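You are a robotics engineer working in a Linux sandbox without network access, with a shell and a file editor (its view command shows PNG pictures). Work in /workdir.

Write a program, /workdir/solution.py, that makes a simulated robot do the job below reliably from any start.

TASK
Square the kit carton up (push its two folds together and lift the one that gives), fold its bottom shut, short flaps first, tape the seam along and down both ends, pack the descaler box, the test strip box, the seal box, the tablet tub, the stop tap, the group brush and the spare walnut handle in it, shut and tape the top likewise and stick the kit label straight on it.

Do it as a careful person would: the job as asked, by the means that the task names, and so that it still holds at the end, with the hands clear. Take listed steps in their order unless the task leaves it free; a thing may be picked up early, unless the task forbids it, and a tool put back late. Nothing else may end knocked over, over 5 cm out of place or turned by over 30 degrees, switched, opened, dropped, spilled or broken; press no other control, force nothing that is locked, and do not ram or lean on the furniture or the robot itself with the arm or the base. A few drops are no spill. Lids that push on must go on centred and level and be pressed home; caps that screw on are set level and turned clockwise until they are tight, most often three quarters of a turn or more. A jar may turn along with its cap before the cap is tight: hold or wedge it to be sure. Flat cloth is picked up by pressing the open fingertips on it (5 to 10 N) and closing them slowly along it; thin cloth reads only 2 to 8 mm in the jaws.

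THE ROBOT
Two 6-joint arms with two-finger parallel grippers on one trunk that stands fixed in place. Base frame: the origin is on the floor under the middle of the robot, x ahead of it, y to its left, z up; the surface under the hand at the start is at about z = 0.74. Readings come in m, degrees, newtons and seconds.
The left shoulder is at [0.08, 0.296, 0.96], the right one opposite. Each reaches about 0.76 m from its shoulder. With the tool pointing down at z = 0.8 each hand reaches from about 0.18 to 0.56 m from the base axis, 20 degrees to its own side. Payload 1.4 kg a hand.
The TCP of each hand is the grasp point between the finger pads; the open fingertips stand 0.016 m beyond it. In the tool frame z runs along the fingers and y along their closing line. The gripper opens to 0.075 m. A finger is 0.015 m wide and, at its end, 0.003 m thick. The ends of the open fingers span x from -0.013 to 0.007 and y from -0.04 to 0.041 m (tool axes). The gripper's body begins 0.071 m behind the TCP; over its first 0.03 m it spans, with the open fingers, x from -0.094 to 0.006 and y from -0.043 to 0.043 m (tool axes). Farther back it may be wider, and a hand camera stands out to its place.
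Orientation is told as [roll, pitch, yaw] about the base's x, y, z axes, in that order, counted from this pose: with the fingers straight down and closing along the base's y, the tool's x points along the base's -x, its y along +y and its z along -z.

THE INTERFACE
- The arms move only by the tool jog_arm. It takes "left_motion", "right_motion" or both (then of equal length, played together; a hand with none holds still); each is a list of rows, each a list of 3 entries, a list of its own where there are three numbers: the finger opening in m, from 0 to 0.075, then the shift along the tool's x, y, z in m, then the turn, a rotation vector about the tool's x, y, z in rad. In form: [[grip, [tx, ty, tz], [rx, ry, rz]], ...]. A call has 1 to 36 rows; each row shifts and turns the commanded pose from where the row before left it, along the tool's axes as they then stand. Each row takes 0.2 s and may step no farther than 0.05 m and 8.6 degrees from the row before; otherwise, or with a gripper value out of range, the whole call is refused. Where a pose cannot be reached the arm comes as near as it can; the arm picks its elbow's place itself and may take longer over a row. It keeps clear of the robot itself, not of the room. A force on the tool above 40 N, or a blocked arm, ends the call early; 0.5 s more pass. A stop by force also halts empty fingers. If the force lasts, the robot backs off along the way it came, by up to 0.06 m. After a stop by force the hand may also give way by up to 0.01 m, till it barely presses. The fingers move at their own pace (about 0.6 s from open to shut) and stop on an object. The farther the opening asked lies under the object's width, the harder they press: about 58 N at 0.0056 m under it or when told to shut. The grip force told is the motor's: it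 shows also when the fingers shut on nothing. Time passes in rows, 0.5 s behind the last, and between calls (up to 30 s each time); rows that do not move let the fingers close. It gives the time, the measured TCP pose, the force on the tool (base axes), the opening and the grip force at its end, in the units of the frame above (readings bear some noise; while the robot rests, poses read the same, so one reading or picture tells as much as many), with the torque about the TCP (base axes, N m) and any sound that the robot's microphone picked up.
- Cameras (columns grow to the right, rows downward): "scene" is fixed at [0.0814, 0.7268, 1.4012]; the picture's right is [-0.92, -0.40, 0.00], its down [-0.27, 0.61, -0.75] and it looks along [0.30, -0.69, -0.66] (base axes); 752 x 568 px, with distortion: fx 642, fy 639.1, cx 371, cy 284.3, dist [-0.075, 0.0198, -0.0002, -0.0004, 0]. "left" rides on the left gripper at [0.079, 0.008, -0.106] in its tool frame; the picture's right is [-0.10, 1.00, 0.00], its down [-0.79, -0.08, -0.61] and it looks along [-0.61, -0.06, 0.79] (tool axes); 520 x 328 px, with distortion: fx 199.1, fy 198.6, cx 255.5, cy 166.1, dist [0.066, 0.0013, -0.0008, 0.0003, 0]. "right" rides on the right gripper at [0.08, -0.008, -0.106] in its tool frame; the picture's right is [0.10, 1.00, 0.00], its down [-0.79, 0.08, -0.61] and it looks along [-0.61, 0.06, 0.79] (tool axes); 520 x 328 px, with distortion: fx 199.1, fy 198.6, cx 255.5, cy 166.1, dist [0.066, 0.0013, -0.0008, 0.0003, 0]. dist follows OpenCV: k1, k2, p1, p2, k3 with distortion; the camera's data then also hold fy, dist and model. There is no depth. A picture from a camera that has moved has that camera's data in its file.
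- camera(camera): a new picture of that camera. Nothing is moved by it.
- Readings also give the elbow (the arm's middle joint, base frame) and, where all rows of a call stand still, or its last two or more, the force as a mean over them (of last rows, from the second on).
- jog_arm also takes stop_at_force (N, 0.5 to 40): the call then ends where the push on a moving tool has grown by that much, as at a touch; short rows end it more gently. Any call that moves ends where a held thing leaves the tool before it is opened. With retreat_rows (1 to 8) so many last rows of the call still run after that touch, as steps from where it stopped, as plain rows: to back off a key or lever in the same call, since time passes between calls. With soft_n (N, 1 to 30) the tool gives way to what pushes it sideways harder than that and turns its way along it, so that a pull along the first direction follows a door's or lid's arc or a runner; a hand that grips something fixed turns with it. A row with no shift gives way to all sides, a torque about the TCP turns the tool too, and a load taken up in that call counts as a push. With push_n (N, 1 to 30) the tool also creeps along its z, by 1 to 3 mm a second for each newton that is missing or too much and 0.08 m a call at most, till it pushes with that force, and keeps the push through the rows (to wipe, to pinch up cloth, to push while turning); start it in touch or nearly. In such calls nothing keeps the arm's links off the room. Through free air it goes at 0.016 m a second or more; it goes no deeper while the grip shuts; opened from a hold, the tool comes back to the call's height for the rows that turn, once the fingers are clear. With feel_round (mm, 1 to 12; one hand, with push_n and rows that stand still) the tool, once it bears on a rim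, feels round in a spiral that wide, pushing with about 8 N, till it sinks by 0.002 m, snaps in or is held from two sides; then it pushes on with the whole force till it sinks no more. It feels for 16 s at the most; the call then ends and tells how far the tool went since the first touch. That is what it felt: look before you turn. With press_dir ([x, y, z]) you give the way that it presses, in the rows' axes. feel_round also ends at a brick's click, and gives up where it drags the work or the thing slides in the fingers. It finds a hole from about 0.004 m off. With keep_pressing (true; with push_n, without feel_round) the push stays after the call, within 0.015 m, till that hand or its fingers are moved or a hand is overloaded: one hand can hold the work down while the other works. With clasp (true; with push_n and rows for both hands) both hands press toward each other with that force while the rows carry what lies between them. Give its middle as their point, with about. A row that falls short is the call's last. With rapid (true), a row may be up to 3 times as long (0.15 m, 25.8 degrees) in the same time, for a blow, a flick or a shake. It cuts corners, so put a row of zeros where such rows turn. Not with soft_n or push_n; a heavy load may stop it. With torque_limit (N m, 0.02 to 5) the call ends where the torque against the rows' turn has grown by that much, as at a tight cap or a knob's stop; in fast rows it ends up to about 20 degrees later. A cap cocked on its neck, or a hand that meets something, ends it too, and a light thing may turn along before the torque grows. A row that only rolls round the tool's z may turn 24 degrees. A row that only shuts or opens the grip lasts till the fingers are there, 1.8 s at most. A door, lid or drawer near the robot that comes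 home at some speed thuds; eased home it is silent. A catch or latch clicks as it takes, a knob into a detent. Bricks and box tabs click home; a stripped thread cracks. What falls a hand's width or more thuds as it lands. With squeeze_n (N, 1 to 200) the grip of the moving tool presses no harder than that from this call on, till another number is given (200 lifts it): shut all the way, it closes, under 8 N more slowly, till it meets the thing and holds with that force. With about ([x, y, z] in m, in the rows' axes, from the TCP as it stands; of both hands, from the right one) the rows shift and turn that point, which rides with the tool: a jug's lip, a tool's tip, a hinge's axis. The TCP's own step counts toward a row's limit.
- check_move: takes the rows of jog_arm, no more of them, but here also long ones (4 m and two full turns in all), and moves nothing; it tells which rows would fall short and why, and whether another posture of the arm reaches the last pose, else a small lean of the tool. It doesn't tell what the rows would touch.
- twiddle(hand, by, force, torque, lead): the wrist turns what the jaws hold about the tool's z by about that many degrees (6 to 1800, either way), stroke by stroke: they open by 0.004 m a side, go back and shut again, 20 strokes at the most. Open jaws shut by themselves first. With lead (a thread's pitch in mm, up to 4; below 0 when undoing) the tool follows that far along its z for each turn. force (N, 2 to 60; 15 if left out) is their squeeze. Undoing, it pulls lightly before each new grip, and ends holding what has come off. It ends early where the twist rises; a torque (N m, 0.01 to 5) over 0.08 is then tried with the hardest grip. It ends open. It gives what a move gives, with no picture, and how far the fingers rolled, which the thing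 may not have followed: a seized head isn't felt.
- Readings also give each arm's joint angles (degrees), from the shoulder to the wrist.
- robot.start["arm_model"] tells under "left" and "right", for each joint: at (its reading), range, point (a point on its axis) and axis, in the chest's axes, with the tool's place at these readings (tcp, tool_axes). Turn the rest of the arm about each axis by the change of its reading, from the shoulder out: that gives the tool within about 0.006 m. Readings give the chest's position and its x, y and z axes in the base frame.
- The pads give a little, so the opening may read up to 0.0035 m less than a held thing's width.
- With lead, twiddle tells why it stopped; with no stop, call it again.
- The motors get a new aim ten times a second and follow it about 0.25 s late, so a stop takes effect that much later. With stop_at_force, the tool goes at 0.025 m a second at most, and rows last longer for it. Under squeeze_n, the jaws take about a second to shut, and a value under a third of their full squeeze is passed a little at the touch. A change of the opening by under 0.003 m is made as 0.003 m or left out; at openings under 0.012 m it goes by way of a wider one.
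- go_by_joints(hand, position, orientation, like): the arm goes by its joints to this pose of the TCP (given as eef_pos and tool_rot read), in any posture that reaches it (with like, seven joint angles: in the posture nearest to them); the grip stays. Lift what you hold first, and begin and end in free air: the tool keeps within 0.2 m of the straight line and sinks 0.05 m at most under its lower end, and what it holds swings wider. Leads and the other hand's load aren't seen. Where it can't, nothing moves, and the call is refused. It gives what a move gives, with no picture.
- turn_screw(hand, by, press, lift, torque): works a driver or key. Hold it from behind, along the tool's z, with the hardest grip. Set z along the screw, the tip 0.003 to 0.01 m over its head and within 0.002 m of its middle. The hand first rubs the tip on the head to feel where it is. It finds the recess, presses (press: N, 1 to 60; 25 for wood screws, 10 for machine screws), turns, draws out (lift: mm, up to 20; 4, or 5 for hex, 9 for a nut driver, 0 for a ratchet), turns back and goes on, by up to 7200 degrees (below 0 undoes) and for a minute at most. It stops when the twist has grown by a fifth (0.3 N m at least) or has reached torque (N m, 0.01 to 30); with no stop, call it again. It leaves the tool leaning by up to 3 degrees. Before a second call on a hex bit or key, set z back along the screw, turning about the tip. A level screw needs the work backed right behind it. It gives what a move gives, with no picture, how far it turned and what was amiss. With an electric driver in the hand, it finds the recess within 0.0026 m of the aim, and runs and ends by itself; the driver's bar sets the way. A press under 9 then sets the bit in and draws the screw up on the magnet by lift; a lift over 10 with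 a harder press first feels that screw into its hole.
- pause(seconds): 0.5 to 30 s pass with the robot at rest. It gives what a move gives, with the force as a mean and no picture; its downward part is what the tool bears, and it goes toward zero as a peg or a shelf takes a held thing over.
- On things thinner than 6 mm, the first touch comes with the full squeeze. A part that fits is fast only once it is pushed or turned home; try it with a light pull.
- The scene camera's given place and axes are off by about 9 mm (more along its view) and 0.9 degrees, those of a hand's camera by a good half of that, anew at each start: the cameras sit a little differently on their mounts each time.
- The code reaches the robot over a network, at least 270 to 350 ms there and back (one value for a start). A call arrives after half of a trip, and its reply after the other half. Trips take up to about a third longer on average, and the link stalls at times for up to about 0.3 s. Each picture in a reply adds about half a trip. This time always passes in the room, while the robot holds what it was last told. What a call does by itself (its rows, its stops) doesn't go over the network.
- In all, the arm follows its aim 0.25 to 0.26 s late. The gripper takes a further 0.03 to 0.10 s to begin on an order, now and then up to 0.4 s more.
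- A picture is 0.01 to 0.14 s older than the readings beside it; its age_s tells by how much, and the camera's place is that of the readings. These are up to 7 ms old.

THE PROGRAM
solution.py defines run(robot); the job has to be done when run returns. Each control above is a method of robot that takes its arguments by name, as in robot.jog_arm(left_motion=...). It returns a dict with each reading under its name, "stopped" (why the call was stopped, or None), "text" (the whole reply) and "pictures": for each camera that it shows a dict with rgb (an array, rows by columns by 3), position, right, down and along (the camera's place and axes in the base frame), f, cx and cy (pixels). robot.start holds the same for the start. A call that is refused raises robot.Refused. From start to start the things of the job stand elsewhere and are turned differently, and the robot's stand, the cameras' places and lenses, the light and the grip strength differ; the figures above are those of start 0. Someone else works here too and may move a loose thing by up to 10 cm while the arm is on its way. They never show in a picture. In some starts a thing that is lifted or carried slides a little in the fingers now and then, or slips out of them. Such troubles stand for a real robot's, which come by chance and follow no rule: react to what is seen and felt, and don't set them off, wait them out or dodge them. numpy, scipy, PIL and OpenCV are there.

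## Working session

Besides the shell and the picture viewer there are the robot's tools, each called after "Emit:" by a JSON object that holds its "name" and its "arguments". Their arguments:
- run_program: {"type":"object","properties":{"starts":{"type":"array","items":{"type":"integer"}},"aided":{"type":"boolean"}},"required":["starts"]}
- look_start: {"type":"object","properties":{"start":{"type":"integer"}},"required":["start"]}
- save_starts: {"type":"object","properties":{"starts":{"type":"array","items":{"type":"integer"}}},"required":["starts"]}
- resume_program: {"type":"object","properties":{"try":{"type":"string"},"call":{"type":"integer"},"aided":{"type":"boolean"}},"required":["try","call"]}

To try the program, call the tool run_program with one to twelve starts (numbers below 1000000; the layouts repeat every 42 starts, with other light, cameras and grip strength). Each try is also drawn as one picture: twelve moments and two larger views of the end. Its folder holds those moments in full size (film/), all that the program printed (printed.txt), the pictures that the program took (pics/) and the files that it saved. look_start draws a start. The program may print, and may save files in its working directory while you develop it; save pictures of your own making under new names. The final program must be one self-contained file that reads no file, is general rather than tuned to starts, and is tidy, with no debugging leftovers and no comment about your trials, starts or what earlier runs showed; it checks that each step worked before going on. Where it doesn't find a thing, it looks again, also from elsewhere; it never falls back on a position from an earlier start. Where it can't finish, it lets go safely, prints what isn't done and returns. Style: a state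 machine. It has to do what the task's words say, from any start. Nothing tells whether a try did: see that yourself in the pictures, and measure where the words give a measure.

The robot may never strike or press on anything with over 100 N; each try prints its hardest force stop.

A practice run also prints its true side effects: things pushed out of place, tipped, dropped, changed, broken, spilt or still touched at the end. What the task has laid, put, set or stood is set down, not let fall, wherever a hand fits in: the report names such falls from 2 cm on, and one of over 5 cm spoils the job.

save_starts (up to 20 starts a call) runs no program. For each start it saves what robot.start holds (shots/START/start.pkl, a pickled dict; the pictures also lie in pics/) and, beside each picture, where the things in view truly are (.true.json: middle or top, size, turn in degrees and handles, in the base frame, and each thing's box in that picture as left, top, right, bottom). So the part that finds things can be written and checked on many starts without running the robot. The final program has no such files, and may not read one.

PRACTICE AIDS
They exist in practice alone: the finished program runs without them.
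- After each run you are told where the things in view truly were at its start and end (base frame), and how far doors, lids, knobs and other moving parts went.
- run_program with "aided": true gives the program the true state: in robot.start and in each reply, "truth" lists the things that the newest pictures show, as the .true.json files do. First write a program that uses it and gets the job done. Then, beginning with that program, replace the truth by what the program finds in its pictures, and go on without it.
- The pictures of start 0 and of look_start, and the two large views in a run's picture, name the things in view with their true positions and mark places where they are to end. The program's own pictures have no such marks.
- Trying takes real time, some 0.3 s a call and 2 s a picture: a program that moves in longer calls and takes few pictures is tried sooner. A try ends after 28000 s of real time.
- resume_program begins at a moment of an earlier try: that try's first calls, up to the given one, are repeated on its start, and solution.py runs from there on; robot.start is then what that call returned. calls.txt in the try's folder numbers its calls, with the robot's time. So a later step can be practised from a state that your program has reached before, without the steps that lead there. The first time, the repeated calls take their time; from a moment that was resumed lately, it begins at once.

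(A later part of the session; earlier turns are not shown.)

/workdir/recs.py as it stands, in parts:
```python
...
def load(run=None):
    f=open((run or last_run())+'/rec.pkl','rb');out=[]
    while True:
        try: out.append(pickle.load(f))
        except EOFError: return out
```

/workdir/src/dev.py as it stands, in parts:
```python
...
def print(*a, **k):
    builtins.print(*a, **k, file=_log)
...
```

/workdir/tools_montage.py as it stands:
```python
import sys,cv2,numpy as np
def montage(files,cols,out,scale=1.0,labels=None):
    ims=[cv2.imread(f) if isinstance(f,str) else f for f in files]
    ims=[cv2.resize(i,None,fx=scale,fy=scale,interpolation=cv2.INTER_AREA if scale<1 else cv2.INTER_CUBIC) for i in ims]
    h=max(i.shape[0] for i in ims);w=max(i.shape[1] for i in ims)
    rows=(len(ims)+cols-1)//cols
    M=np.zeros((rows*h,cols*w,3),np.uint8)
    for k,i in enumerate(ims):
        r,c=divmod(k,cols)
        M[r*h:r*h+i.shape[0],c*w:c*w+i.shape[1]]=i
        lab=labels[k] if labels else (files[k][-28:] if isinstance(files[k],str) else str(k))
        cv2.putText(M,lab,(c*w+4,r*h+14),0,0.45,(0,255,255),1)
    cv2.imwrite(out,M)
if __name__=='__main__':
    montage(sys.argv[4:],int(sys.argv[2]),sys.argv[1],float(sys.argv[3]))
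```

View /workdir/tmp/a.png

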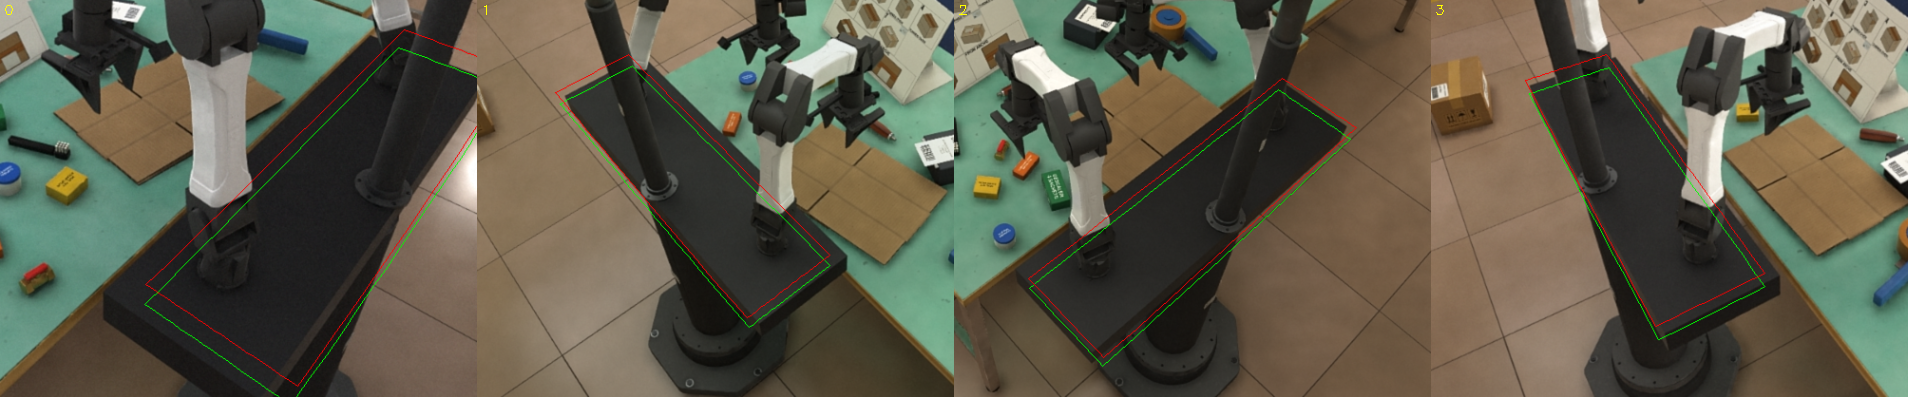

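```bash
cd /workdir && ls -la . src exp runs && cat src/core.py src/motion.py src/dev.py
```

```text
.:
total 88
drwxr-xr-x 10 agent agent  4096 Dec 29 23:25 .
drwxr-xr-x 22 root  root   4096 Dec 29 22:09 ..
drwxr-xr-x  2 agent agent  4096 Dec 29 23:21 __pycache__
-rw-r--r--  1 agent agent   569 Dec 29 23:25 camlib.py
-rw-r--r--  1 agent agent  1217 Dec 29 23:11 crop.py
drwxr-xr-x  2 agent agent  4096 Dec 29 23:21 exp
-rw-r--r--  1 agent agent   537 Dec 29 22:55 kin.py
-rwxr-xr-x  1 agent agent   126 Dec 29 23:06 l.sh
-rwxr-xr-x  1 agent agent   203 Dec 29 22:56 mk.sh
drwxr-xr-x  2 agent agent  4096 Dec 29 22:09 pics
-rw-r--r--  1 agent agent   328 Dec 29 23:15 recs.py
drwxr-xr-x 11 agent agent  4096 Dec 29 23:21 runs
drwxr-xr-x 22 agent agent  4096 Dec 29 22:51 shots
-rw-r--r--  1 agent agent 11299 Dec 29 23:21 solution.py
drwxr-xr-x  2 agent agent  4096 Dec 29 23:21 src
drwxr-xr-x  3 agent agent  4096 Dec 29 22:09 start0
drwxr-xr-x  2 agent agent  4096 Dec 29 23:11 tmp
-rw-r--r--  1 agent agent   796 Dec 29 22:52 tools_montage.py
-rwxr-xr-x  1 agent agent   260 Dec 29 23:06 v.sh

exp:
total 32
drwxr-xr-x  2 agent agent 4096 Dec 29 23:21 .
drwxr-xr-x 10 agent agent 4096 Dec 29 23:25 ..
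-rw-r--r--  1 agent agent 1442 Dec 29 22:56 e1.py
-rw-r--r--  1 agent agent 1604 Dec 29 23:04 e2.py
-rw-r--r--  1 agent agent 1750 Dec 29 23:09 e3.py
-rw-r--r--  1 agent agent 1696 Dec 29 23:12 e4.py
-rw-r--r--  1 agent agent 1970 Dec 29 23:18 e5.py
-rw-r--r--  1 agent agent 1210 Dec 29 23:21 e6.py

runs:
total 44
drwxr-xr-x 11 agent agent 4096 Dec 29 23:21 .
drwxr-xr-x 10 agent agent 4096 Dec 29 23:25 ..
drwxr-xr-x  3 agent agent 4096 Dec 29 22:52 002_start1
drwxr-xr-x  4 agent agent 4096 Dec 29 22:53 003_start6
drwxr-xr-x  4 agent agent 4096 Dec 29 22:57 004_start6
drwxr-xr-x  4 agent agent 4096 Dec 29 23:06 005_start6
drwxr-xr-x  4 agent agent 4096 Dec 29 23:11 006_start6
drwxr-xr-x  4 agent agent 4096 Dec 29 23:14 007_start6
drwxr-xr-x  4 agent agent 4096 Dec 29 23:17 008_start6
drwxr-xr-x  4 agent agent 4096 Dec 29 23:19 009_start6
drwxr-xr-x  4 agent agent 4096 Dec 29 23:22 010_start6

src:
total 28
drwxr-xr-x  2 agent agent 4096 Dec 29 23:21 .
drwxr-xr-x 10 agent agent 4096 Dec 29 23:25 ..
-rw-r--r--  1 agent agent   18 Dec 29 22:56 ORDER
-rw-r--r--  1 agent agent 4614 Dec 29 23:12 core.py
-rw-r--r--  1 agent agent 1992 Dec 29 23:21 dev.py
-rw-r--r--  1 agent agent 3483 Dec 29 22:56 motion.py
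import numpy as np
import cv2
from scipy.optimize import least_squares
from scipy.spatial.transform import Rotation as Rot

# ---------------------------------------------------------------- geometry

X, Y, Z = np.eye(3)
DOWN = np.diag([-1.0, 1.0, -1.0])
HANDS = ("left", "right")
SIDE = {"left": 1.0, "right": -1.0}


def vec(*a):
    return np.array(a, float)


def unit(v):
    return np.asarray(v, float) / np.linalg.norm(v)


def turn(axis, degrees):
    return Rot.from_rotvec(unit(axis) * np.radians(degrees)).as_matrix()


def rpy(roll, pitch, yaw):
    return Rot.from_euler("xyz", [roll, pitch, yaw], degrees=True).as_matrix() @ DOWN


def rotvec(R):
    return Rot.from_matrix(R).as_rotvec()


def angle_between(Ra, Rb):
    return np.degrees(np.linalg.norm(rotvec(Ra.T @ Rb)))


def wrap(degrees, period=360.0):
    return (degrees + period / 2) % period - period / 2


def heading(degrees):
    return vec(np.cos(np.radians(degrees)), np.sin(np.radians(degrees)), 0)


def bearing(v):
    return np.degrees(np.arctan2(v[1], v[0]))


def tool_axes(z, x):
    """Tool frame with the fingers along z and its x as near to the given x as can be."""
    z = unit(z)
    x = unit(x - np.dot(x, z) * z)
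    return np.column_stack([x, np.cross(z, x), z])


# ---------------------------------------------------------------- arm kinematics

UPPER, FORE, FORE_BEND, LINK = 0.264, np.hypot(0.245, 0.06), np.arctan2(0.06, 0.245), 0.0743
WRIST_TO_TCP = vec(0.044, 0, 0.166)
LIMITS = np.array([[-148, 173], [-88, 118], [2, 175], [-88, 88], [2, 178], [-118, 118]], float)


def arm_base(hand):
    return vec(0.06, 0.3 * SIDE[hand], 0.96)


def forward(hand, q, chain=False):
    """TCP place and axes from the six joint angles; with chain, also shoulder, elbow and wrist."""
    s = SIDE[hand]
    a = np.radians(q)
    out = heading(-s * q[0])
    normal = np.cross(Z, out)
    way = lambda t: np.sin(t) * out + np.cos(t) * Z
    shoulder = arm_base(hand) + 0.02 * out
    elbow = shoulder + UPPER * way(a[1])
    knuckle = elbow + FORE * way(a[1] + a[2] - FORE_BEND)
    pitch = a[1] + a[2] + a[3]
    link, x0 = way(pitch), way(pitch + np.pi / 2)
    wrist = knuckle + LINK * link
    swing = s * (a[4] - np.pi / 2)
    z = np.cos(swing) * link + np.sin(swing) * normal
    y0 = np.cross(z, x0)
    x = np.cos(a[5]) * x0 - s * np.sin(a[5]) * y0
    R = np.column_stack([x, np.cross(z, x), z])
    p = wrist + R @ WRIST_TO_TCP
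    return (p, R, [shoulder, elbow, knuckle, wrist]) if chain else (p, R)


def inverse(hand, p, R):
    """Joint angles for a TCP pose, limits not heeded; None beyond the arm's length."""
    s = SIDE[hand]
    w = p - R @ WRIST_TO_TCP - arm_base(hand)
    out = heading(bearing(w))
    normal = vec(-out[1], out[0], 0)
    z = R[:, 2]
    swing = np.arcsin(np.clip(z @ normal, -1, 1))
    pitch = np.arctan2(z @ out, z[2]) % (2 * np.pi)
    r = w @ out - 0.02 - LINK * np.sin(pitch)
    h = w[2] - LINK * np.cos(pitch)
    c = (r * r + h * h - UPPER ** 2 - FORE ** 2) / (2 * UPPER * FORE)
    if abs(c) > 1:
        return None
    bend = np.arccos(c)
    lift = np.arctan2(r, h) - np.arctan2(FORE * np.sin(bend), UPPER + FORE * np.cos(bend))
    elbow = bend + FORE_BEND
    x0 = np.cos(pitch) * out - np.sin(pitch) * Z
    roll = np.arctan2(-s * (R[:, 0] @ np.cross(z, x0)), R[:, 0] @ x0)
    return vec(-s * bearing(w), np.degrees(lift), np.degrees(elbow), wrap(np.degrees(pitch - lift - elbow)),
               90 + s * np.degrees(swing), np.degrees(roll))


def slack(hand, p, R):
    """Degrees left to the nearest joint limit or to the stretched arm; below 0 when out of reach."""
    q = inverse(hand, p, R)
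    if q is None:
        return -50.0
    return min((q - LIMITS[:, 0]).min(), (LIMITS[:, 1] - q).min(), q[2] - 24)


def jacobian(hand, q, point=None):
    """Motion of a point that rides with the tool (the TCP by default), and turn, per radian of each joint."""
    p, R = forward(hand, q)
    point = p if point is None else point
    local = R.T @ (point - p)
    columns = []
    for step in np.eye(6) * 0.05:
        p1, R1 = forward(hand, q + step)
        columns.append(np.r_[p1 + R1 @ local - point, rotvec(R1 @ R.T)] / np.radians(0.05))
    return np.array(columns).T


STIFFNESS = vec(80, 80, 80, 10, 10, 10)


def loaded(hand, pose, *loads):
    """The pose to ask for, so that the soft joints come to rest at the given pose while the hand
    exerts these (point, force) loads."""
    q = inverse(hand, *pose)
    torque = sum(jacobian(hand, q, point)[:3].T @ force for point, force in loads)
    return forward(hand, q + np.degrees(torque / STIFFNESS))


# ---------------------------------------------------------------- moving the arms

class Trouble(Exception):
    """A step did not work."""


def line(start, end, step=0.03, turn_step=7.0, count=None):
    """Poses from start (left out) to end on a straight line."""
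    (pa, Ra), (pb, Rb) = start, end
    rv = rotvec(Ra.T @ Rb)
    n = count or int(np.ceil(max(np.linalg.norm(pb - pa) / step, np.degrees(np.linalg.norm(rv)) / turn_step, 1)))
    return [(pa + (pb - pa) * k / n, Ra @ Rot.from_rotvec(rv * k / n).as_matrix()) for k in range(1, n + 1)]


def resample(start, poses, step, turn_step):
    out = []
    for pose in poses:
        out += line(out[-1] if out else start, pose, step, turn_step)
    return out


class Rig:
    """The two arms, moved along paths of poses in the frame of their readings."""

    def __init__(self, robot):
        self.robot = robot
        self.last = robot.start
        self.aim = {h: self.pose(h) for h in HANDS}
        self.grip = {h: min(0.075, float(self.last[h + "_finger_gap"])) for h in HANDS}

    def pose(self, hand):
        return vec(*self.last[hand + "_eef_pos"]), rpy(*self.last[hand + "_tool_rot"])

    def joints(self, hand):
        return np.delete(vec(*self.last[hand + "_joint angles"]), 2)

    def force(self, hand):
        return vec(*self.last.get(hand + "_mean force", self.last[hand + "_contact_force"]))

    def gap(self, hand):
        return self.last[hand + "_finger_gap"]

    def rows(self, hand, poses):
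        p, R = self.aim[hand]
        rows = []
        for pose in poses:
            if len(pose) > 2:
                self.grip[hand] = pose[2]
            rows.append([float(self.grip[hand]), (R.T @ (pose[0] - p)).tolist(), rotvec(R.T @ pose[1]).tolist()])
            p, R = pose[:2]
        self.aim[hand] = (p, R)
        return rows

    def play(self, paths, **options):
        """Runs the rows of one or both hands; returns why it was stopped, or None."""
        n = max(len(path) for path in paths.values())
        paths = {h: list(path) + [path[-1][:2]] * (n - len(path)) for h, path in paths.items()}
        for k in range(0, n, 36):
            motion = {h + "_motion": self.rows(h, path[k:k + 36]) for h, path in paths.items()}
            self.last = self.robot.jog_arm(**motion, **options)
            if self.last["stopped"]:
                for h in paths:
                    self.aim[h] = self.pose(h)
                return self.last["stopped"]
        return None

    def move(self, hand, *poses, step=0.03, turn_step=7.0, **options):
        return self.play({hand: resample(self.aim[hand], poses, step, turn_step)}, **options)

    def swing_path(self, hand, pose):
        """Poses on the way to a pose with all joints turning evenly."""
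        qa, qb = inverse(hand, *self.aim[hand]), inverse(hand, *pose)
        for n in range(1, 200):
            path = [forward(hand, qa + (qb - qa) * k / n) for k in range(n + 1)]
            if all(np.linalg.norm(a[0] - b[0]) < 0.045 and angle_between(a[1], b[1]) < 8.3
                   for a, b in zip(path, path[1:])):
                return path[1:]

    def swing(self, **poses):
        return self.play({h: self.swing_path(h, pose) for h, pose in poses.items()})

    def set_grip(self, hand, gap, **options):
        return self.play({hand: [self.aim[hand] + (gap,)]}, **options)

    def picture(self, camera):
        self.last = self.robot.camera(camera=camera)
        return self.last["pictures"][camera]


import builtins, sys, pickle
_log = open("log.txt", "w", buffering=1)
def print(*a, **k):
    builtins.print(*a, **k, file=_log)
def euler(R):
    return Rot.from_matrix(R @ DOWN).as_euler("xyz", degrees=True)
def show(rig, tag="", hands=HANDS):
    s=f"{rig.last['time_s']:.1f} {tag}"
    for h in hands:
        p,R=rig.pose(h);a,A=rig.aim[h]
        s+=f" | {h[0]} {p.round(3)} off{((p-a)*1000).round(0).astype(int)} {angle_between(R,A):.0f}d F{rig.force(h).round(0).astype(int)} g{rig.gap(h)*1000:.0f}"
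    print(s,rig.last['stopped'] or "",*[f"{k}={v}" for k,v in rig.last.items() if 'sound' in k or 'heard' in k])
def truth(rig):
    return {t['name']:t for t in rig.last.get('truth',[])}
def parts(rig):
    T=truth(rig);s="   "
    if 'kit carton' in T: t=T['kit carton'];s+=f"C{t['centre']} y{t['yaw']:.0f} t{t['tilt']:.0f} "
    w=[T[n]['now'] if 'back' not in n else 180-T[n]['now'] for n in T if n.endswith(' wall')]
    if w: s+=f"th={w[0]:.1f} "
    for n in sorted(T):
        if 'flap' in n and abs(T[n]['now'])>=1: s+="".join(w[0] for w in n.split()[2:4])+f"={T[n]['now']:.0f} "
    print(s)
np.set_printoptions(suppress=True,linewidth=200,precision=4)
def lookat(hand,target,dist,az,el,roll=0):
    """tool pose whose camera looks at target (upper part of picture), from azimuth az (direction of view) and elevation el"""
    v=np.cos(np.radians(el))*heading(az)-np.sin(np.radians(el))*Z
    R=turn(v,roll)@tool_axes(v,-Z if el<80 else -heading(az))@turn(Y,12)
    cam=target-dist*v
    return cam-R@vec(0.08,0,-0.106),R
_play=Rig.play
_rec=open("rec.pkl","wb")
def _rplay(self,paths,**o):
    for h,P in paths.items():
        k=[slack(h,*p[:2]) for p in P];i=int(np.argmin(k))
        if k[i]<0.5: print('!! reach',h,i,len(P),round(k[i],1),P[i][0].round(3),inverse(h,*P[i][:2]))
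    r=_play(self,paths,**o)
    pickle.dump(dict(aim=dict(self.aim),opt=o,**{k:v for k,v in self.last.items() if k not in('pictures','text')}),_rec);_rec.flush()
    return r
Rig.play=_rplay
```

```bash
cd /workdir && cat exp/e2.py exp/e5.py exp/e6.py exp/e4.py; cat mk.sh l.sh v.sh crop.py camlib.py; cat shots/6/pics/000_scene.true.json | head -c 7000
```

```text
def run(robot):
    rig=Rig(robot)
    c=vec(*truth(rig)['kit carton']['centre']);c[2]=0.74
    u=-Y
    lf=c-0.12*u; hinge=c+0.12*u+0.004*Z
    def tool(tip,tilt,side):
        z=-np.cos(np.radians(tilt))*Z+side*np.sin(np.radians(tilt))*u
        R=tool_axes(z,-X);return tip-0.016*z,R
    rig.grip={h:0.0 for h in HANDS}
    dx=0.025*X
    L0=lf-0.014*u+dx;R0=hinge+0.185*u-0.004*Z+dx
    rig.swing(left=tool(L0+0.07*Z,25,1),right=tool(R0+0.07*Z,20,-1));show(rig)
    rig.play({'left':line(rig.aim['left'],tool(L0+0.0*Z,25,1),count=8),'right':line(rig.aim['right'],tool(R0+0.0*Z,20,-1),count=8)});show(rig);parts(rig)
    rig.picture('left');rig.picture('right')
    L1=lf+0.002*u+dx;R1=hinge+0.165*u-0.004*Z+dx
    rig.play({'left':line(rig.aim['left'],tool(L1,25,1),count=5),'right':line(rig.aim['right'],tool(R1,20,-1),count=5)});show(rig);parts(rig)
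    rig.picture('scene')
    th0=2
    for th1 in [10,20,35,50,70,90,105,120]:
        P={'left':[],'right':[]}
        for th in np.arange(th0+2,th1+.1,2):
            f=hinge+0.168*(np.cos(np.radians(th))*u+np.sin(np.radians(th))*Z)
            P['right'].append(tool(f-0.010*Z-0.003*u+dx,20+th*0.2,-1))
            P['left'].append(tool(L1,np.interp(th,[0,60,120],[25,25,57]),1))
        print(min(slack(h,*p) for h in P for p in P[h]))
        rig.play(P);show(rig,str(th1));parts(rig);th0=th1
        if th1 in(35,90,120): rig.picture('scene')
    p,R=rig.aim['right']
    rig.move('right',(p+0.16*u+0.03*Z,R),step=0.01);show(rig);parts(rig)
    rig.last=robot.pause(seconds=5);parts(rig)
    rig.picture('scene')
    print(rig.last['truth'])
def run(robot):
    rig=Rig(robot)
    c=vec(*truth(rig)['kit carton']['centre']);c[2]=0.74
    u=-Y
    lf=c-0.12*u; hinge=c+0.12*u+0.004*Z
    def tool(tip,tilt,side,off=0):
        z=-np.cos(np.radians(tilt))*Z+side*np.sin(np.radians(tilt))*u
        R=tool_axes(z,-X);return tip-0.016*z-off*R[:,1],R
    rig.grip={'left':0.0,'right':0.075}
    dx=0.015*X
    L0=lf-0.012*u+dx;R0=hinge+0.182*u-0.004*Z+dx
    RT=lambda tip,tilt: tool(tip,tilt,-1,-0.0375)
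    rig.swing(left=tool(L0+0.07*Z,25,1),right=RT(R0+0.07*Z,30))
    rig.play({'left':line(rig.aim['left'],tool(L0,25,1),count=8),'right':line(rig.aim['right'],RT(R0,30),count=8)});show(rig);parts(rig)
    L1=lf-0.004*u+dx;R1=hinge+0.168*u-0.004*Z+dx
    rig.play({'left':line(rig.aim['left'],tool(L1,25,1),count=5),'right':line(rig.aim['right'],RT(R1,30),count=5)});show(rig);parts(rig)
    rig.move('left',loaded('left',tool(L1,25,1),(L1,-20*Z+3*u)),step=0.01);show(rig)
    rig.move('right',loaded('right',RT(R1,30),(R1,-7*u-1*Z)),step=0.01);show(rig)
    arc=lambda th:hinge+0.17*(np.cos(np.radians(th))*u+np.sin(np.radians(th))*Z)+dx
    th0=2
    for th1 in [20,40,55,65,75,85,95]:
        P=[loaded('right',RT(arc(th)-0.012*Z,30),(arc(th),-np.interp(th,[30,70],[7,0.5])*u)) for th in np.arange(th0+2.5,th1+.6,2.5)]
        rig.play({'right':P});show(rig,str(th1));parts(rig);th0=th1
    rig.picture('scene')
    rig.move('right',RT(arc(92)-0.045*Z-0.0*u,35),step=0.01);show(rig,'fork');parts(rig)
    rig.move('left',tool(L1-0.02*u+0.02*Z,30,1),tool(L1-0.12*u+0.14*Z,30,1),tool(L1-0.22*u+0.18*Z,10,1));show(rig);parts(rig)
    rig.picture('scene')
    th0=92
    for th1 in (120,140,160):
        P=[tool(arc(th)-0.05*u+0.002*Z,35,-1,0.0375) for th in np.arange(th0+2,th1+.6,2)]
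        rig.move('right',*P);show(rig,str(th1));parts(rig)
        rig.move('right',*P[::-1],(P[0][0]+0.03*Z,P[0][1]));show(rig,'back');parts(rig)
        rig.last=robot.pause(seconds=5);parts(rig)
        rig.picture('scene')
def run(robot):
    rig=Rig(robot)
    c=vec(*truth(rig)['kit carton']['centre']);c[2]=0.74
    u=-Y
    lf=c-0.12*u; rf=c+0.29*u
    def tool(tip,tilt,side,off=0):
        z=-np.cos(np.radians(tilt))*Z+side*np.sin(np.radians(tilt))*u
        R=tool_axes(z,-X);return tip-0.016*z-off*R[:,1],R
    for y in (-0.27,-0.08):
        rig.swing(right=(vec(0.36,y,0.785),rpy(0,-35,0)));rig.picture('right')
    rig.move('right',(vec(0.36,y,0.85),rpy(0,-25,0)))
    rig.grip={'left':0.0,'right':0.0}
    L0=lf-0.012*u;R0=rf+0.012*u
    rig.swing(left=tool(L0+0.07*Z,16,1),right=tool(R0+0.07*Z,16,-1))
    rig.play({'left':line(rig.aim['left'],tool(L0,16,1),count=8),'right':line(rig.aim['right'],tool(R0,16,-1),count=8)});show(rig);parts(rig)
    L1=lf-0.005*u;R1=rf+0.005*u
    for P,lift in[(4,0),(10,0),(16,0),(22,0),(28,0),(16,0),(16,0.02),(22,0.02),(28,0.02),(34,0.02)]:
        A=loaded('left',tool(L1,16,1),(L1,P*u-2*Z));B=loaded('right',tool(R1+lift*Z,16,-1),(R1,-P*u))
        rig.play({'left':line(rig.aim['left'],A,count=8),'right':line(rig.aim['right'],B,count=8)});show(rig,f'{P} {lift}');parts(rig)
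        if np.linalg.norm(rig.pose('left')[0]-rig.pose('right')[0])<0.38: break
    rig.picture('scene')
def run(robot):
    rig=Rig(robot)
    g=truth(rig)['blue tape gun'];G=turn(Z,g['yaw']);hp=vec(*g['handles'][0])
    t=np.radians(40)
    Rt=tool_axes(vec(np.sin(t),0,-np.cos(t)),-X); pt=vec(0.025,0,-0.006)   # tool in gun frame (origin handle centre)
    roller=vec(0.235,-0.033,0);com=vec(0.115,0.01,0)
    P=(hp+G@pt,G@Rt)
    rig.swing(right=(P[0]+0.08*Z,P[1]),left=lookat('left',vec(0.50,-0.09,0.79),0.32,-80,30))
    rig.move('right',P,step=0.015)
    rig.set_grip('right',0)
    rig.move('right',(P[0]+0.13*Z,P[1]),step=0.015)
    def gun(p,alpha,F=0*Z,az=200):
        u=heading(az);a=np.radians(alpha)
        xg=-(np.cos(a)*u+np.sin(a)*Z);zg=np.cross(Z,u)
        G=np.column_stack([xg,np.cross(zg,xg),zg])
        return loaded('right',(p+G@(pt-roller),G@Rt),(p+G@(com-roller),4*Z),(p,F))
    def rep(tag):
        show(rig,tag,['right']);g=truth(rig).get('blue tape gun');p,R=rig.pose('right');G=R@Rt.T
        print('   roller',(p+G@(roller-pt)).round(4),'zg',G[:,2].round(2),'alpha',np.degrees(np.arcsin(-G[2,0])).round(0),g and (g['centre'],g['yaw'],g['tilt']))
    u=heading(200);p0=vec(0.56,-0.08,0.754+0.0115)
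    rig.swing(right=gun(p0+0.06*Z,50));rep('up')
    rig.move('right',gun(p0+0.01*Z,50),step=0.01);rep('near');rig.picture('left')
    for f in (3,6,10):
        rig.move('right',gun(p0,50,-f*Z),step=0.01);rep(str(f))
    rig.picture('left')
    for d,a in ((0.03,50),(0.06,30),(0.09,15),(0.12,45),(0.13,80)):
        rig.move('right',gun(p0+d*u,a,-10*Z+2*u),step=0.01,turn_step=3);rep(str(d));parts(rig)
        rig.picture('left')
    rig.picture('scene')
    rig.move('right',gun(p0+0.13*u+0.05*Z,80),step=0.01);rep('lift');rig.picture('left');rig.picture('scene')
#!/bin/bash
# usage: mk.sh exp.py  -> solution.py from the parts plus an experiment
cd /workdir; cat $(cat src/ORDER | sed 's#^#src/#') src/dev.py "$@" > solution.py && python3 -m py_compile solution.py
#!/bin/bash
R=${R:-$(ls -d /workdir/runs/* | sort -V | tail -1)}; cut -c1-${W:-220} $R/log.txt; cat $R/printed.txt | tail -20
#!/bin/bash
# v.sh out cols scale glob...   montage from the newest run (or $R)
R=${R:-$(ls -d /workdir/runs/* | sort -V | tail -1)}; o=$1; c=$2; s=$3; shift 3
cd $R; python3 /workdir/tools_montage.py /workdir/tmp/$o.png $c $s $(for g in "$@"; do ls $g; done)
import sys,cv2,glob,os,json,numpy as np
from tools_montage import montage
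# crop.py out cols scale x y z halfwidth_m glob...   crop round a world point in each picture
out,cols,scale=sys.argv[1],int(sys.argv[2]),float(sys.argv[3]);P=np.array(list(map(float,sys.argv[4:7])));hw=float(sys.argv[7])
R=os.environ.get('R') or sorted(glob.glob('/workdir/runs/*'),key=lambda s:int(os.path.basename(s).split('_')[0]))[-1]
ims=[];labs=[]
for g in sys.argv[8:]:
  for f in sorted(glob.glob(R+'/pics/'+g+'.png'),key=lambda s:int(os.path.basename(s).split('_')[0])):
    if os.path.basename(f).startswith('000'): continue
    c=json.load(open(f[:-4]+'.json'));im=cv2.imread(f)
    d=P-c['position'];z=d@c['along'];x=int(c['cx']+c['f']*(d@c['right'])/z);y=int(c['cy']+c['f']*(d@c['down'])/z);r=max(20,min(260,int(abs(c['f']*hw/z))))
    x=int(np.clip(x,0,im.shape[1]));y=int(np.clip(y,0,im.shape[0]))
    B=cv2.copyMakeBorder(im,300,300,300,300,0)[300+y-r*3//4:300+y+r*3//4,300+x-r:300+x+r]
    if 'scene' not in f and c['down'][2]>0: B=cv2.rotate(B,cv2.ROTATE_180)
    ims.append(cv2.resize(B,(400,300),interpolation=cv2.INTER_CUBIC));labs.append(os.path.basename(f)[:-4])
montage(ims,cols,'/workdir/tmp/'+out+'.png',scale,labs)
import json,cv2,numpy as np
def cam(f): return json.load(open(f))
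def Kd(c): return np.array([[c['f'],0,c['cx']],[0,c['fy'],c['cy']],[0,0,1]]),np.array(c['dist'],float)
def ray(c,uv):
    x=cv2.undistortPoints(np.array([[uv]],float),*Kd(c))[0,0]
    return np.array(c['position']),np.array([c['right'],c['down'],c['along']]).T@np.r_[x,1]
def proj(c,P):
    X=(np.atleast_2d(P)-c['position'])@np.array([c['right'],c['down'],c['along']]).T
    return cv2.projectPoints(X,np.zeros(3),np.zeros(3),*Kd(c))[0][:,0]
def onz(c,uv,z):
    o,d=ray(c,uv);return o+d*(z-o[2])/d[2]
{"time_s": 0.0, "things": [{"name": "kit carton", "centre": [0.465, 0.025, 0.742], "size": [0.24, 0.101, 0.004], "yaw": -90.0, "tilt": 0, "foot_top_z": [0.74, 0.743], "box": [341, 235, 432, 329]}, {"name": "descaler box", "centre": [0.628, 0.293, 0.757], "size": [0.095, 0.048, 0.034], "yaw": -19.0, "tilt": 0, "foot_top_z": [0.74, 0.774], "box": [199, 343, 275, 412]}, {"name": "kit carton inside", "top": [0.42, 0.025, 0.828], "size": [0.228, 0.158], "yaw": -90.0}, {"name": "test strip box", "centre": [0.329, 0.345, 0.751], "size": [0.075, 0.034, 0.022], "yaw": -60.0, "tilt": 0, "foot_top_z": [0.74, 0.762], "box": [412, 436, 451, 499]}, {"name": "seal box", "centre": [0.475, 0.264, 0.753], "size": [0.06, 0.05, 0.026], "yaw": 76.0, "tilt": 0, "foot_top_z": [0.74, 0.766], "box": [319, 359, 370, 414]}, {"name": "tablet tub", "centre": [0.507, 0.365, 0.759], "size": [0.052, 0.052, 0.039], "yaw": 149.0, "tilt": 0, "foot_top_z": [0.74, 0.779], "box": [281, 423, 321, 467]}, {"name": "stop tap", "centre": [0.431, 0.173, 0.758], "size": [0.052, 0.024, 0.036], "yaw": -6.0, "tilt": 0, "foot_top_z": [0.74, 0.776], "box": [371, 325, 410, 352]}, {"name": "group brush", "centre": [0.683, 0.19, 0.755], "size": [0.127, 0.022, 0.03], "yaw": 168.0, "tilt": 0, "foot_top_z": [0.74, 0.77], "box": [192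, 289, 267, 334]}, {"name": "spare walnut handle", "centre": [0.71, -0.046, 0.754], "size": [0.115, 0.032, 0.028], "yaw": -17.0, "tilt": 0, "foot_top_z": [0.74, 0.768], "box": [234, 169, 295, 208]}, {"name": "kit label", "centre": [0.695, -0.2, 0.815], "size": [0.076, 0.114, 0.0], "yaw": -90.0, "tilt": 0, "foot_top_z": [0.814, 0.816], "box": [258, 76, 335, 120]}, {"name": "blue tape gun", "centre": [0.493, -0.396, 0.769], "size": [0.307, 0.125, 0.058], "yaw": 2.0, "tilt": 0, "foot_top_z": [0.74, 0.798], "handles": [[0.401, -0.417, 0.769]], "box": [361, 18, 519, 93]}, {"name": "kit carton right bottom flap", "centre": [0.375, -0.18, 0.745], "handles": [[0.34, -0.153, 0.744]], "moves": "turns", "axis": [0.0, 1.0, -0.03], "pivot": [0.418, -0.18, 0.745], "now": -0.0, "shut_open": [90.0, 0.0]}, {"name": "kit carton back bottom flap", "centre": [0.371, -0.145, 0.752], "handles": [[0.336, -0.184, 0.752]], "moves": "turns", "axis": [0.0, -1.0, 0.0], "pivot": [0.414, -0.145, 0.752], "now": 0.0, "shut_open": [90.0, 0.0], "box": [432, 129, 509, 245]}, {"name": "kit carton right wall", "centre": [0.465, -0.18, 0.745], "moves": "turns", "axis": [-1.0, 0.0, 0.0], "pivot": [0.465, -0.095, 0.743], "now": 2.0, "shut_open": [90.0, 0.0]}, {"name": "kit carton back wall", "centre": [0.465, -0.145, 0.752], "moves": "turns", "axis": [-1.0, 0.0, 0.0], "pivot": [0.465, -0.265, 0.75], "now": 178.0, "shut_open": [90.0, 0.0], "box": [370, 116, 462, 236]}]}
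```

View /workdir/start0/pics/000_scene.png

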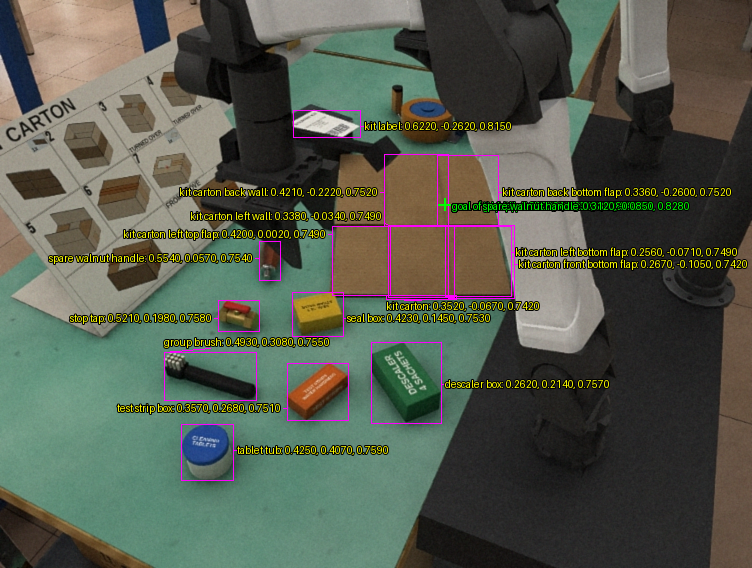

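```bash
cd /workdir && ls runs/00[3467]*/pics/*.png | tr '\n' ' '; ls tmp; for s in 0 3 7 11 15; do python3 - <<EOF
import json,glob
T={}
for f in glob.glob('shots/$s/pics/*.true.json'):
    for t in json.load(open(f))['things']: T[t['name']]=t
print($s,[(n,T[n]['now']) for n in T if 'wall' in n])
EOF
done
```

```text
runs/003_start6/pics/000_left.png runs/003_start6/pics/000_right.png runs/003_start6/pics/000_scene.png runs/003_start6/pics/014_scene.png runs/004_start6/pics/000_left.png runs/004_start6/pics/000_right.png runs/004_start6/pics/000_scene.png runs/004_start6/pics/002_left.png runs/004_start6/pics/005_left.png runs/004_start6/pics/007_left.png runs/004_start6/pics/009_left.png runs/004_start6/pics/012_left.png runs/004_start6/pics/014_left.png runs/004_start6/pics/017_right.png runs/004_start6/pics/019_right.png runs/004_start6/pics/022_right.png runs/004_start6/pics/024_right.png runs/004_start6/pics/027_right.png runs/004_start6/pics/042_right.png runs/004_start6/pics/062_scene.png runs/006_start6/pics/004_right.png runs/006_start6/pics/006_right.png runs/006_start6/pics/011_left.png runs/006_start6/pics/012_right.png runs/006_start6/pics/013_scene.png runs/006_start6/pics/019_left.png runs/006_start6/pics/021_left.png runs/006_start6/pics/023_left.png runs/006_start6/pics/026_left.png runs/006_start6/pics/027_scene.png runs/007_start6/pics/000_left.png runs/007_start6/pics/000_right.png runs/007_start6/pics/000_scene.png runs/007_start6/pics/009_left.png runs/007_start6/pics/014_left.png runs/007_start6/pics/016_left.png runs/007_start6/pics/019_left.png runs/007_start6/pics/021_left.png runs/007_start6/pics/024_left.png runs/007_start6/pics/026_left.png runs/007_start6/pics/027_scene.png runs/007_start6/pics/029_left.png runs/007_start6/pics/030_scene.png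 a.png
b.png
m1.png
m2.png
m3.png
0 [('kit carton left wall', 2.0), ('kit carton back wall', 178.0)]
3 [('kit carton left wall', 2.0), ('kit carton back wall', 178.0)]
7 [('kit carton back wall', 178.0), ('kit carton left wall', 2.0)]
11 [('kit carton left wall', 2.0), ('kit carton back wall', 178.0)]
15 [('kit carton left wall', 2.0), ('kit carton back wall', 178.0)]
```

```bash
cd /workdir && cat > /tmp/m.py <<'EOF'
import cv2,sys
sys.path.insert(0,'/workdir')
from tools_montage import montage
fs=['runs/006_start6/pics/004_right.png','runs/006_start6/pics/019_left.png','runs/006_start6/pics/021_left.png','runs/007_start6/pics/009_left.png']
ims=[cv2.rotate(cv2.imread(f),cv2.ROTATE_180) for f in fs]
montage(ims,2,'tmp/a.png',1.4,[f[5:] for f in fs])
EOF
python3 /tmp/m.py
```

```text
(no output)
```

View /workdir/tmp/a.png

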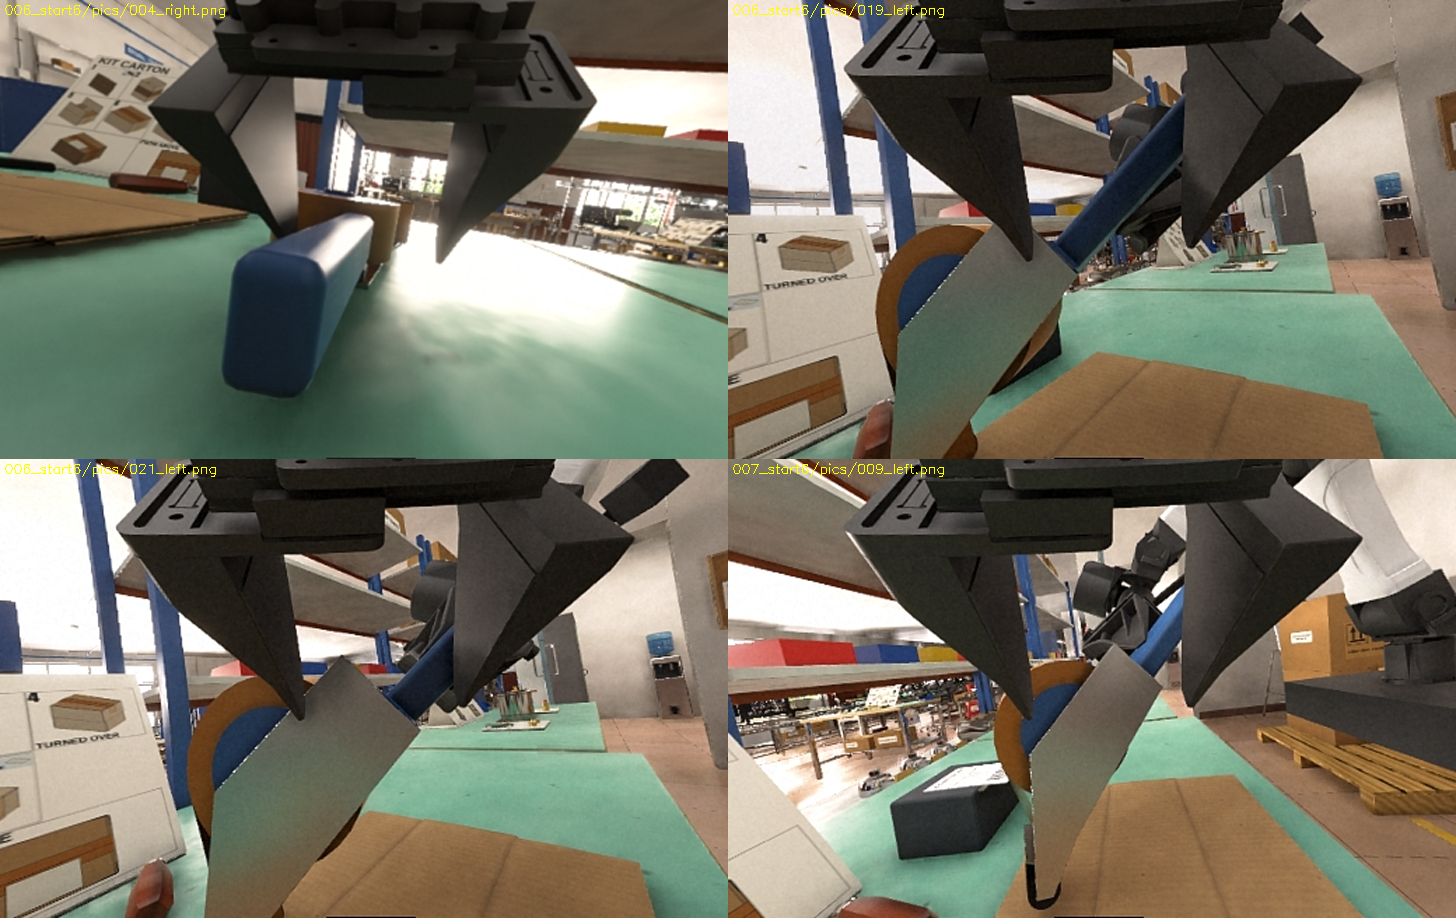

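```bash
cd /workdir && cat > /tmp/m.py <<'EOF'
import cv2,sys
sys.path.insert(0,'/workdir')
from tools_montage import montage
fs=['runs/004_start6/pics/0%s_right.png'%k for k in ('17','19','22','24','27','42')]
ims=[cv2.rotate(cv2.imread(f),cv2.ROTATE_180) for f in fs]
montage(ims,3,'tmp/a.png',1.0,[f[5:] for f in fs])
EOF
python3 /tmp/m.py
```

```text
(no output)
```

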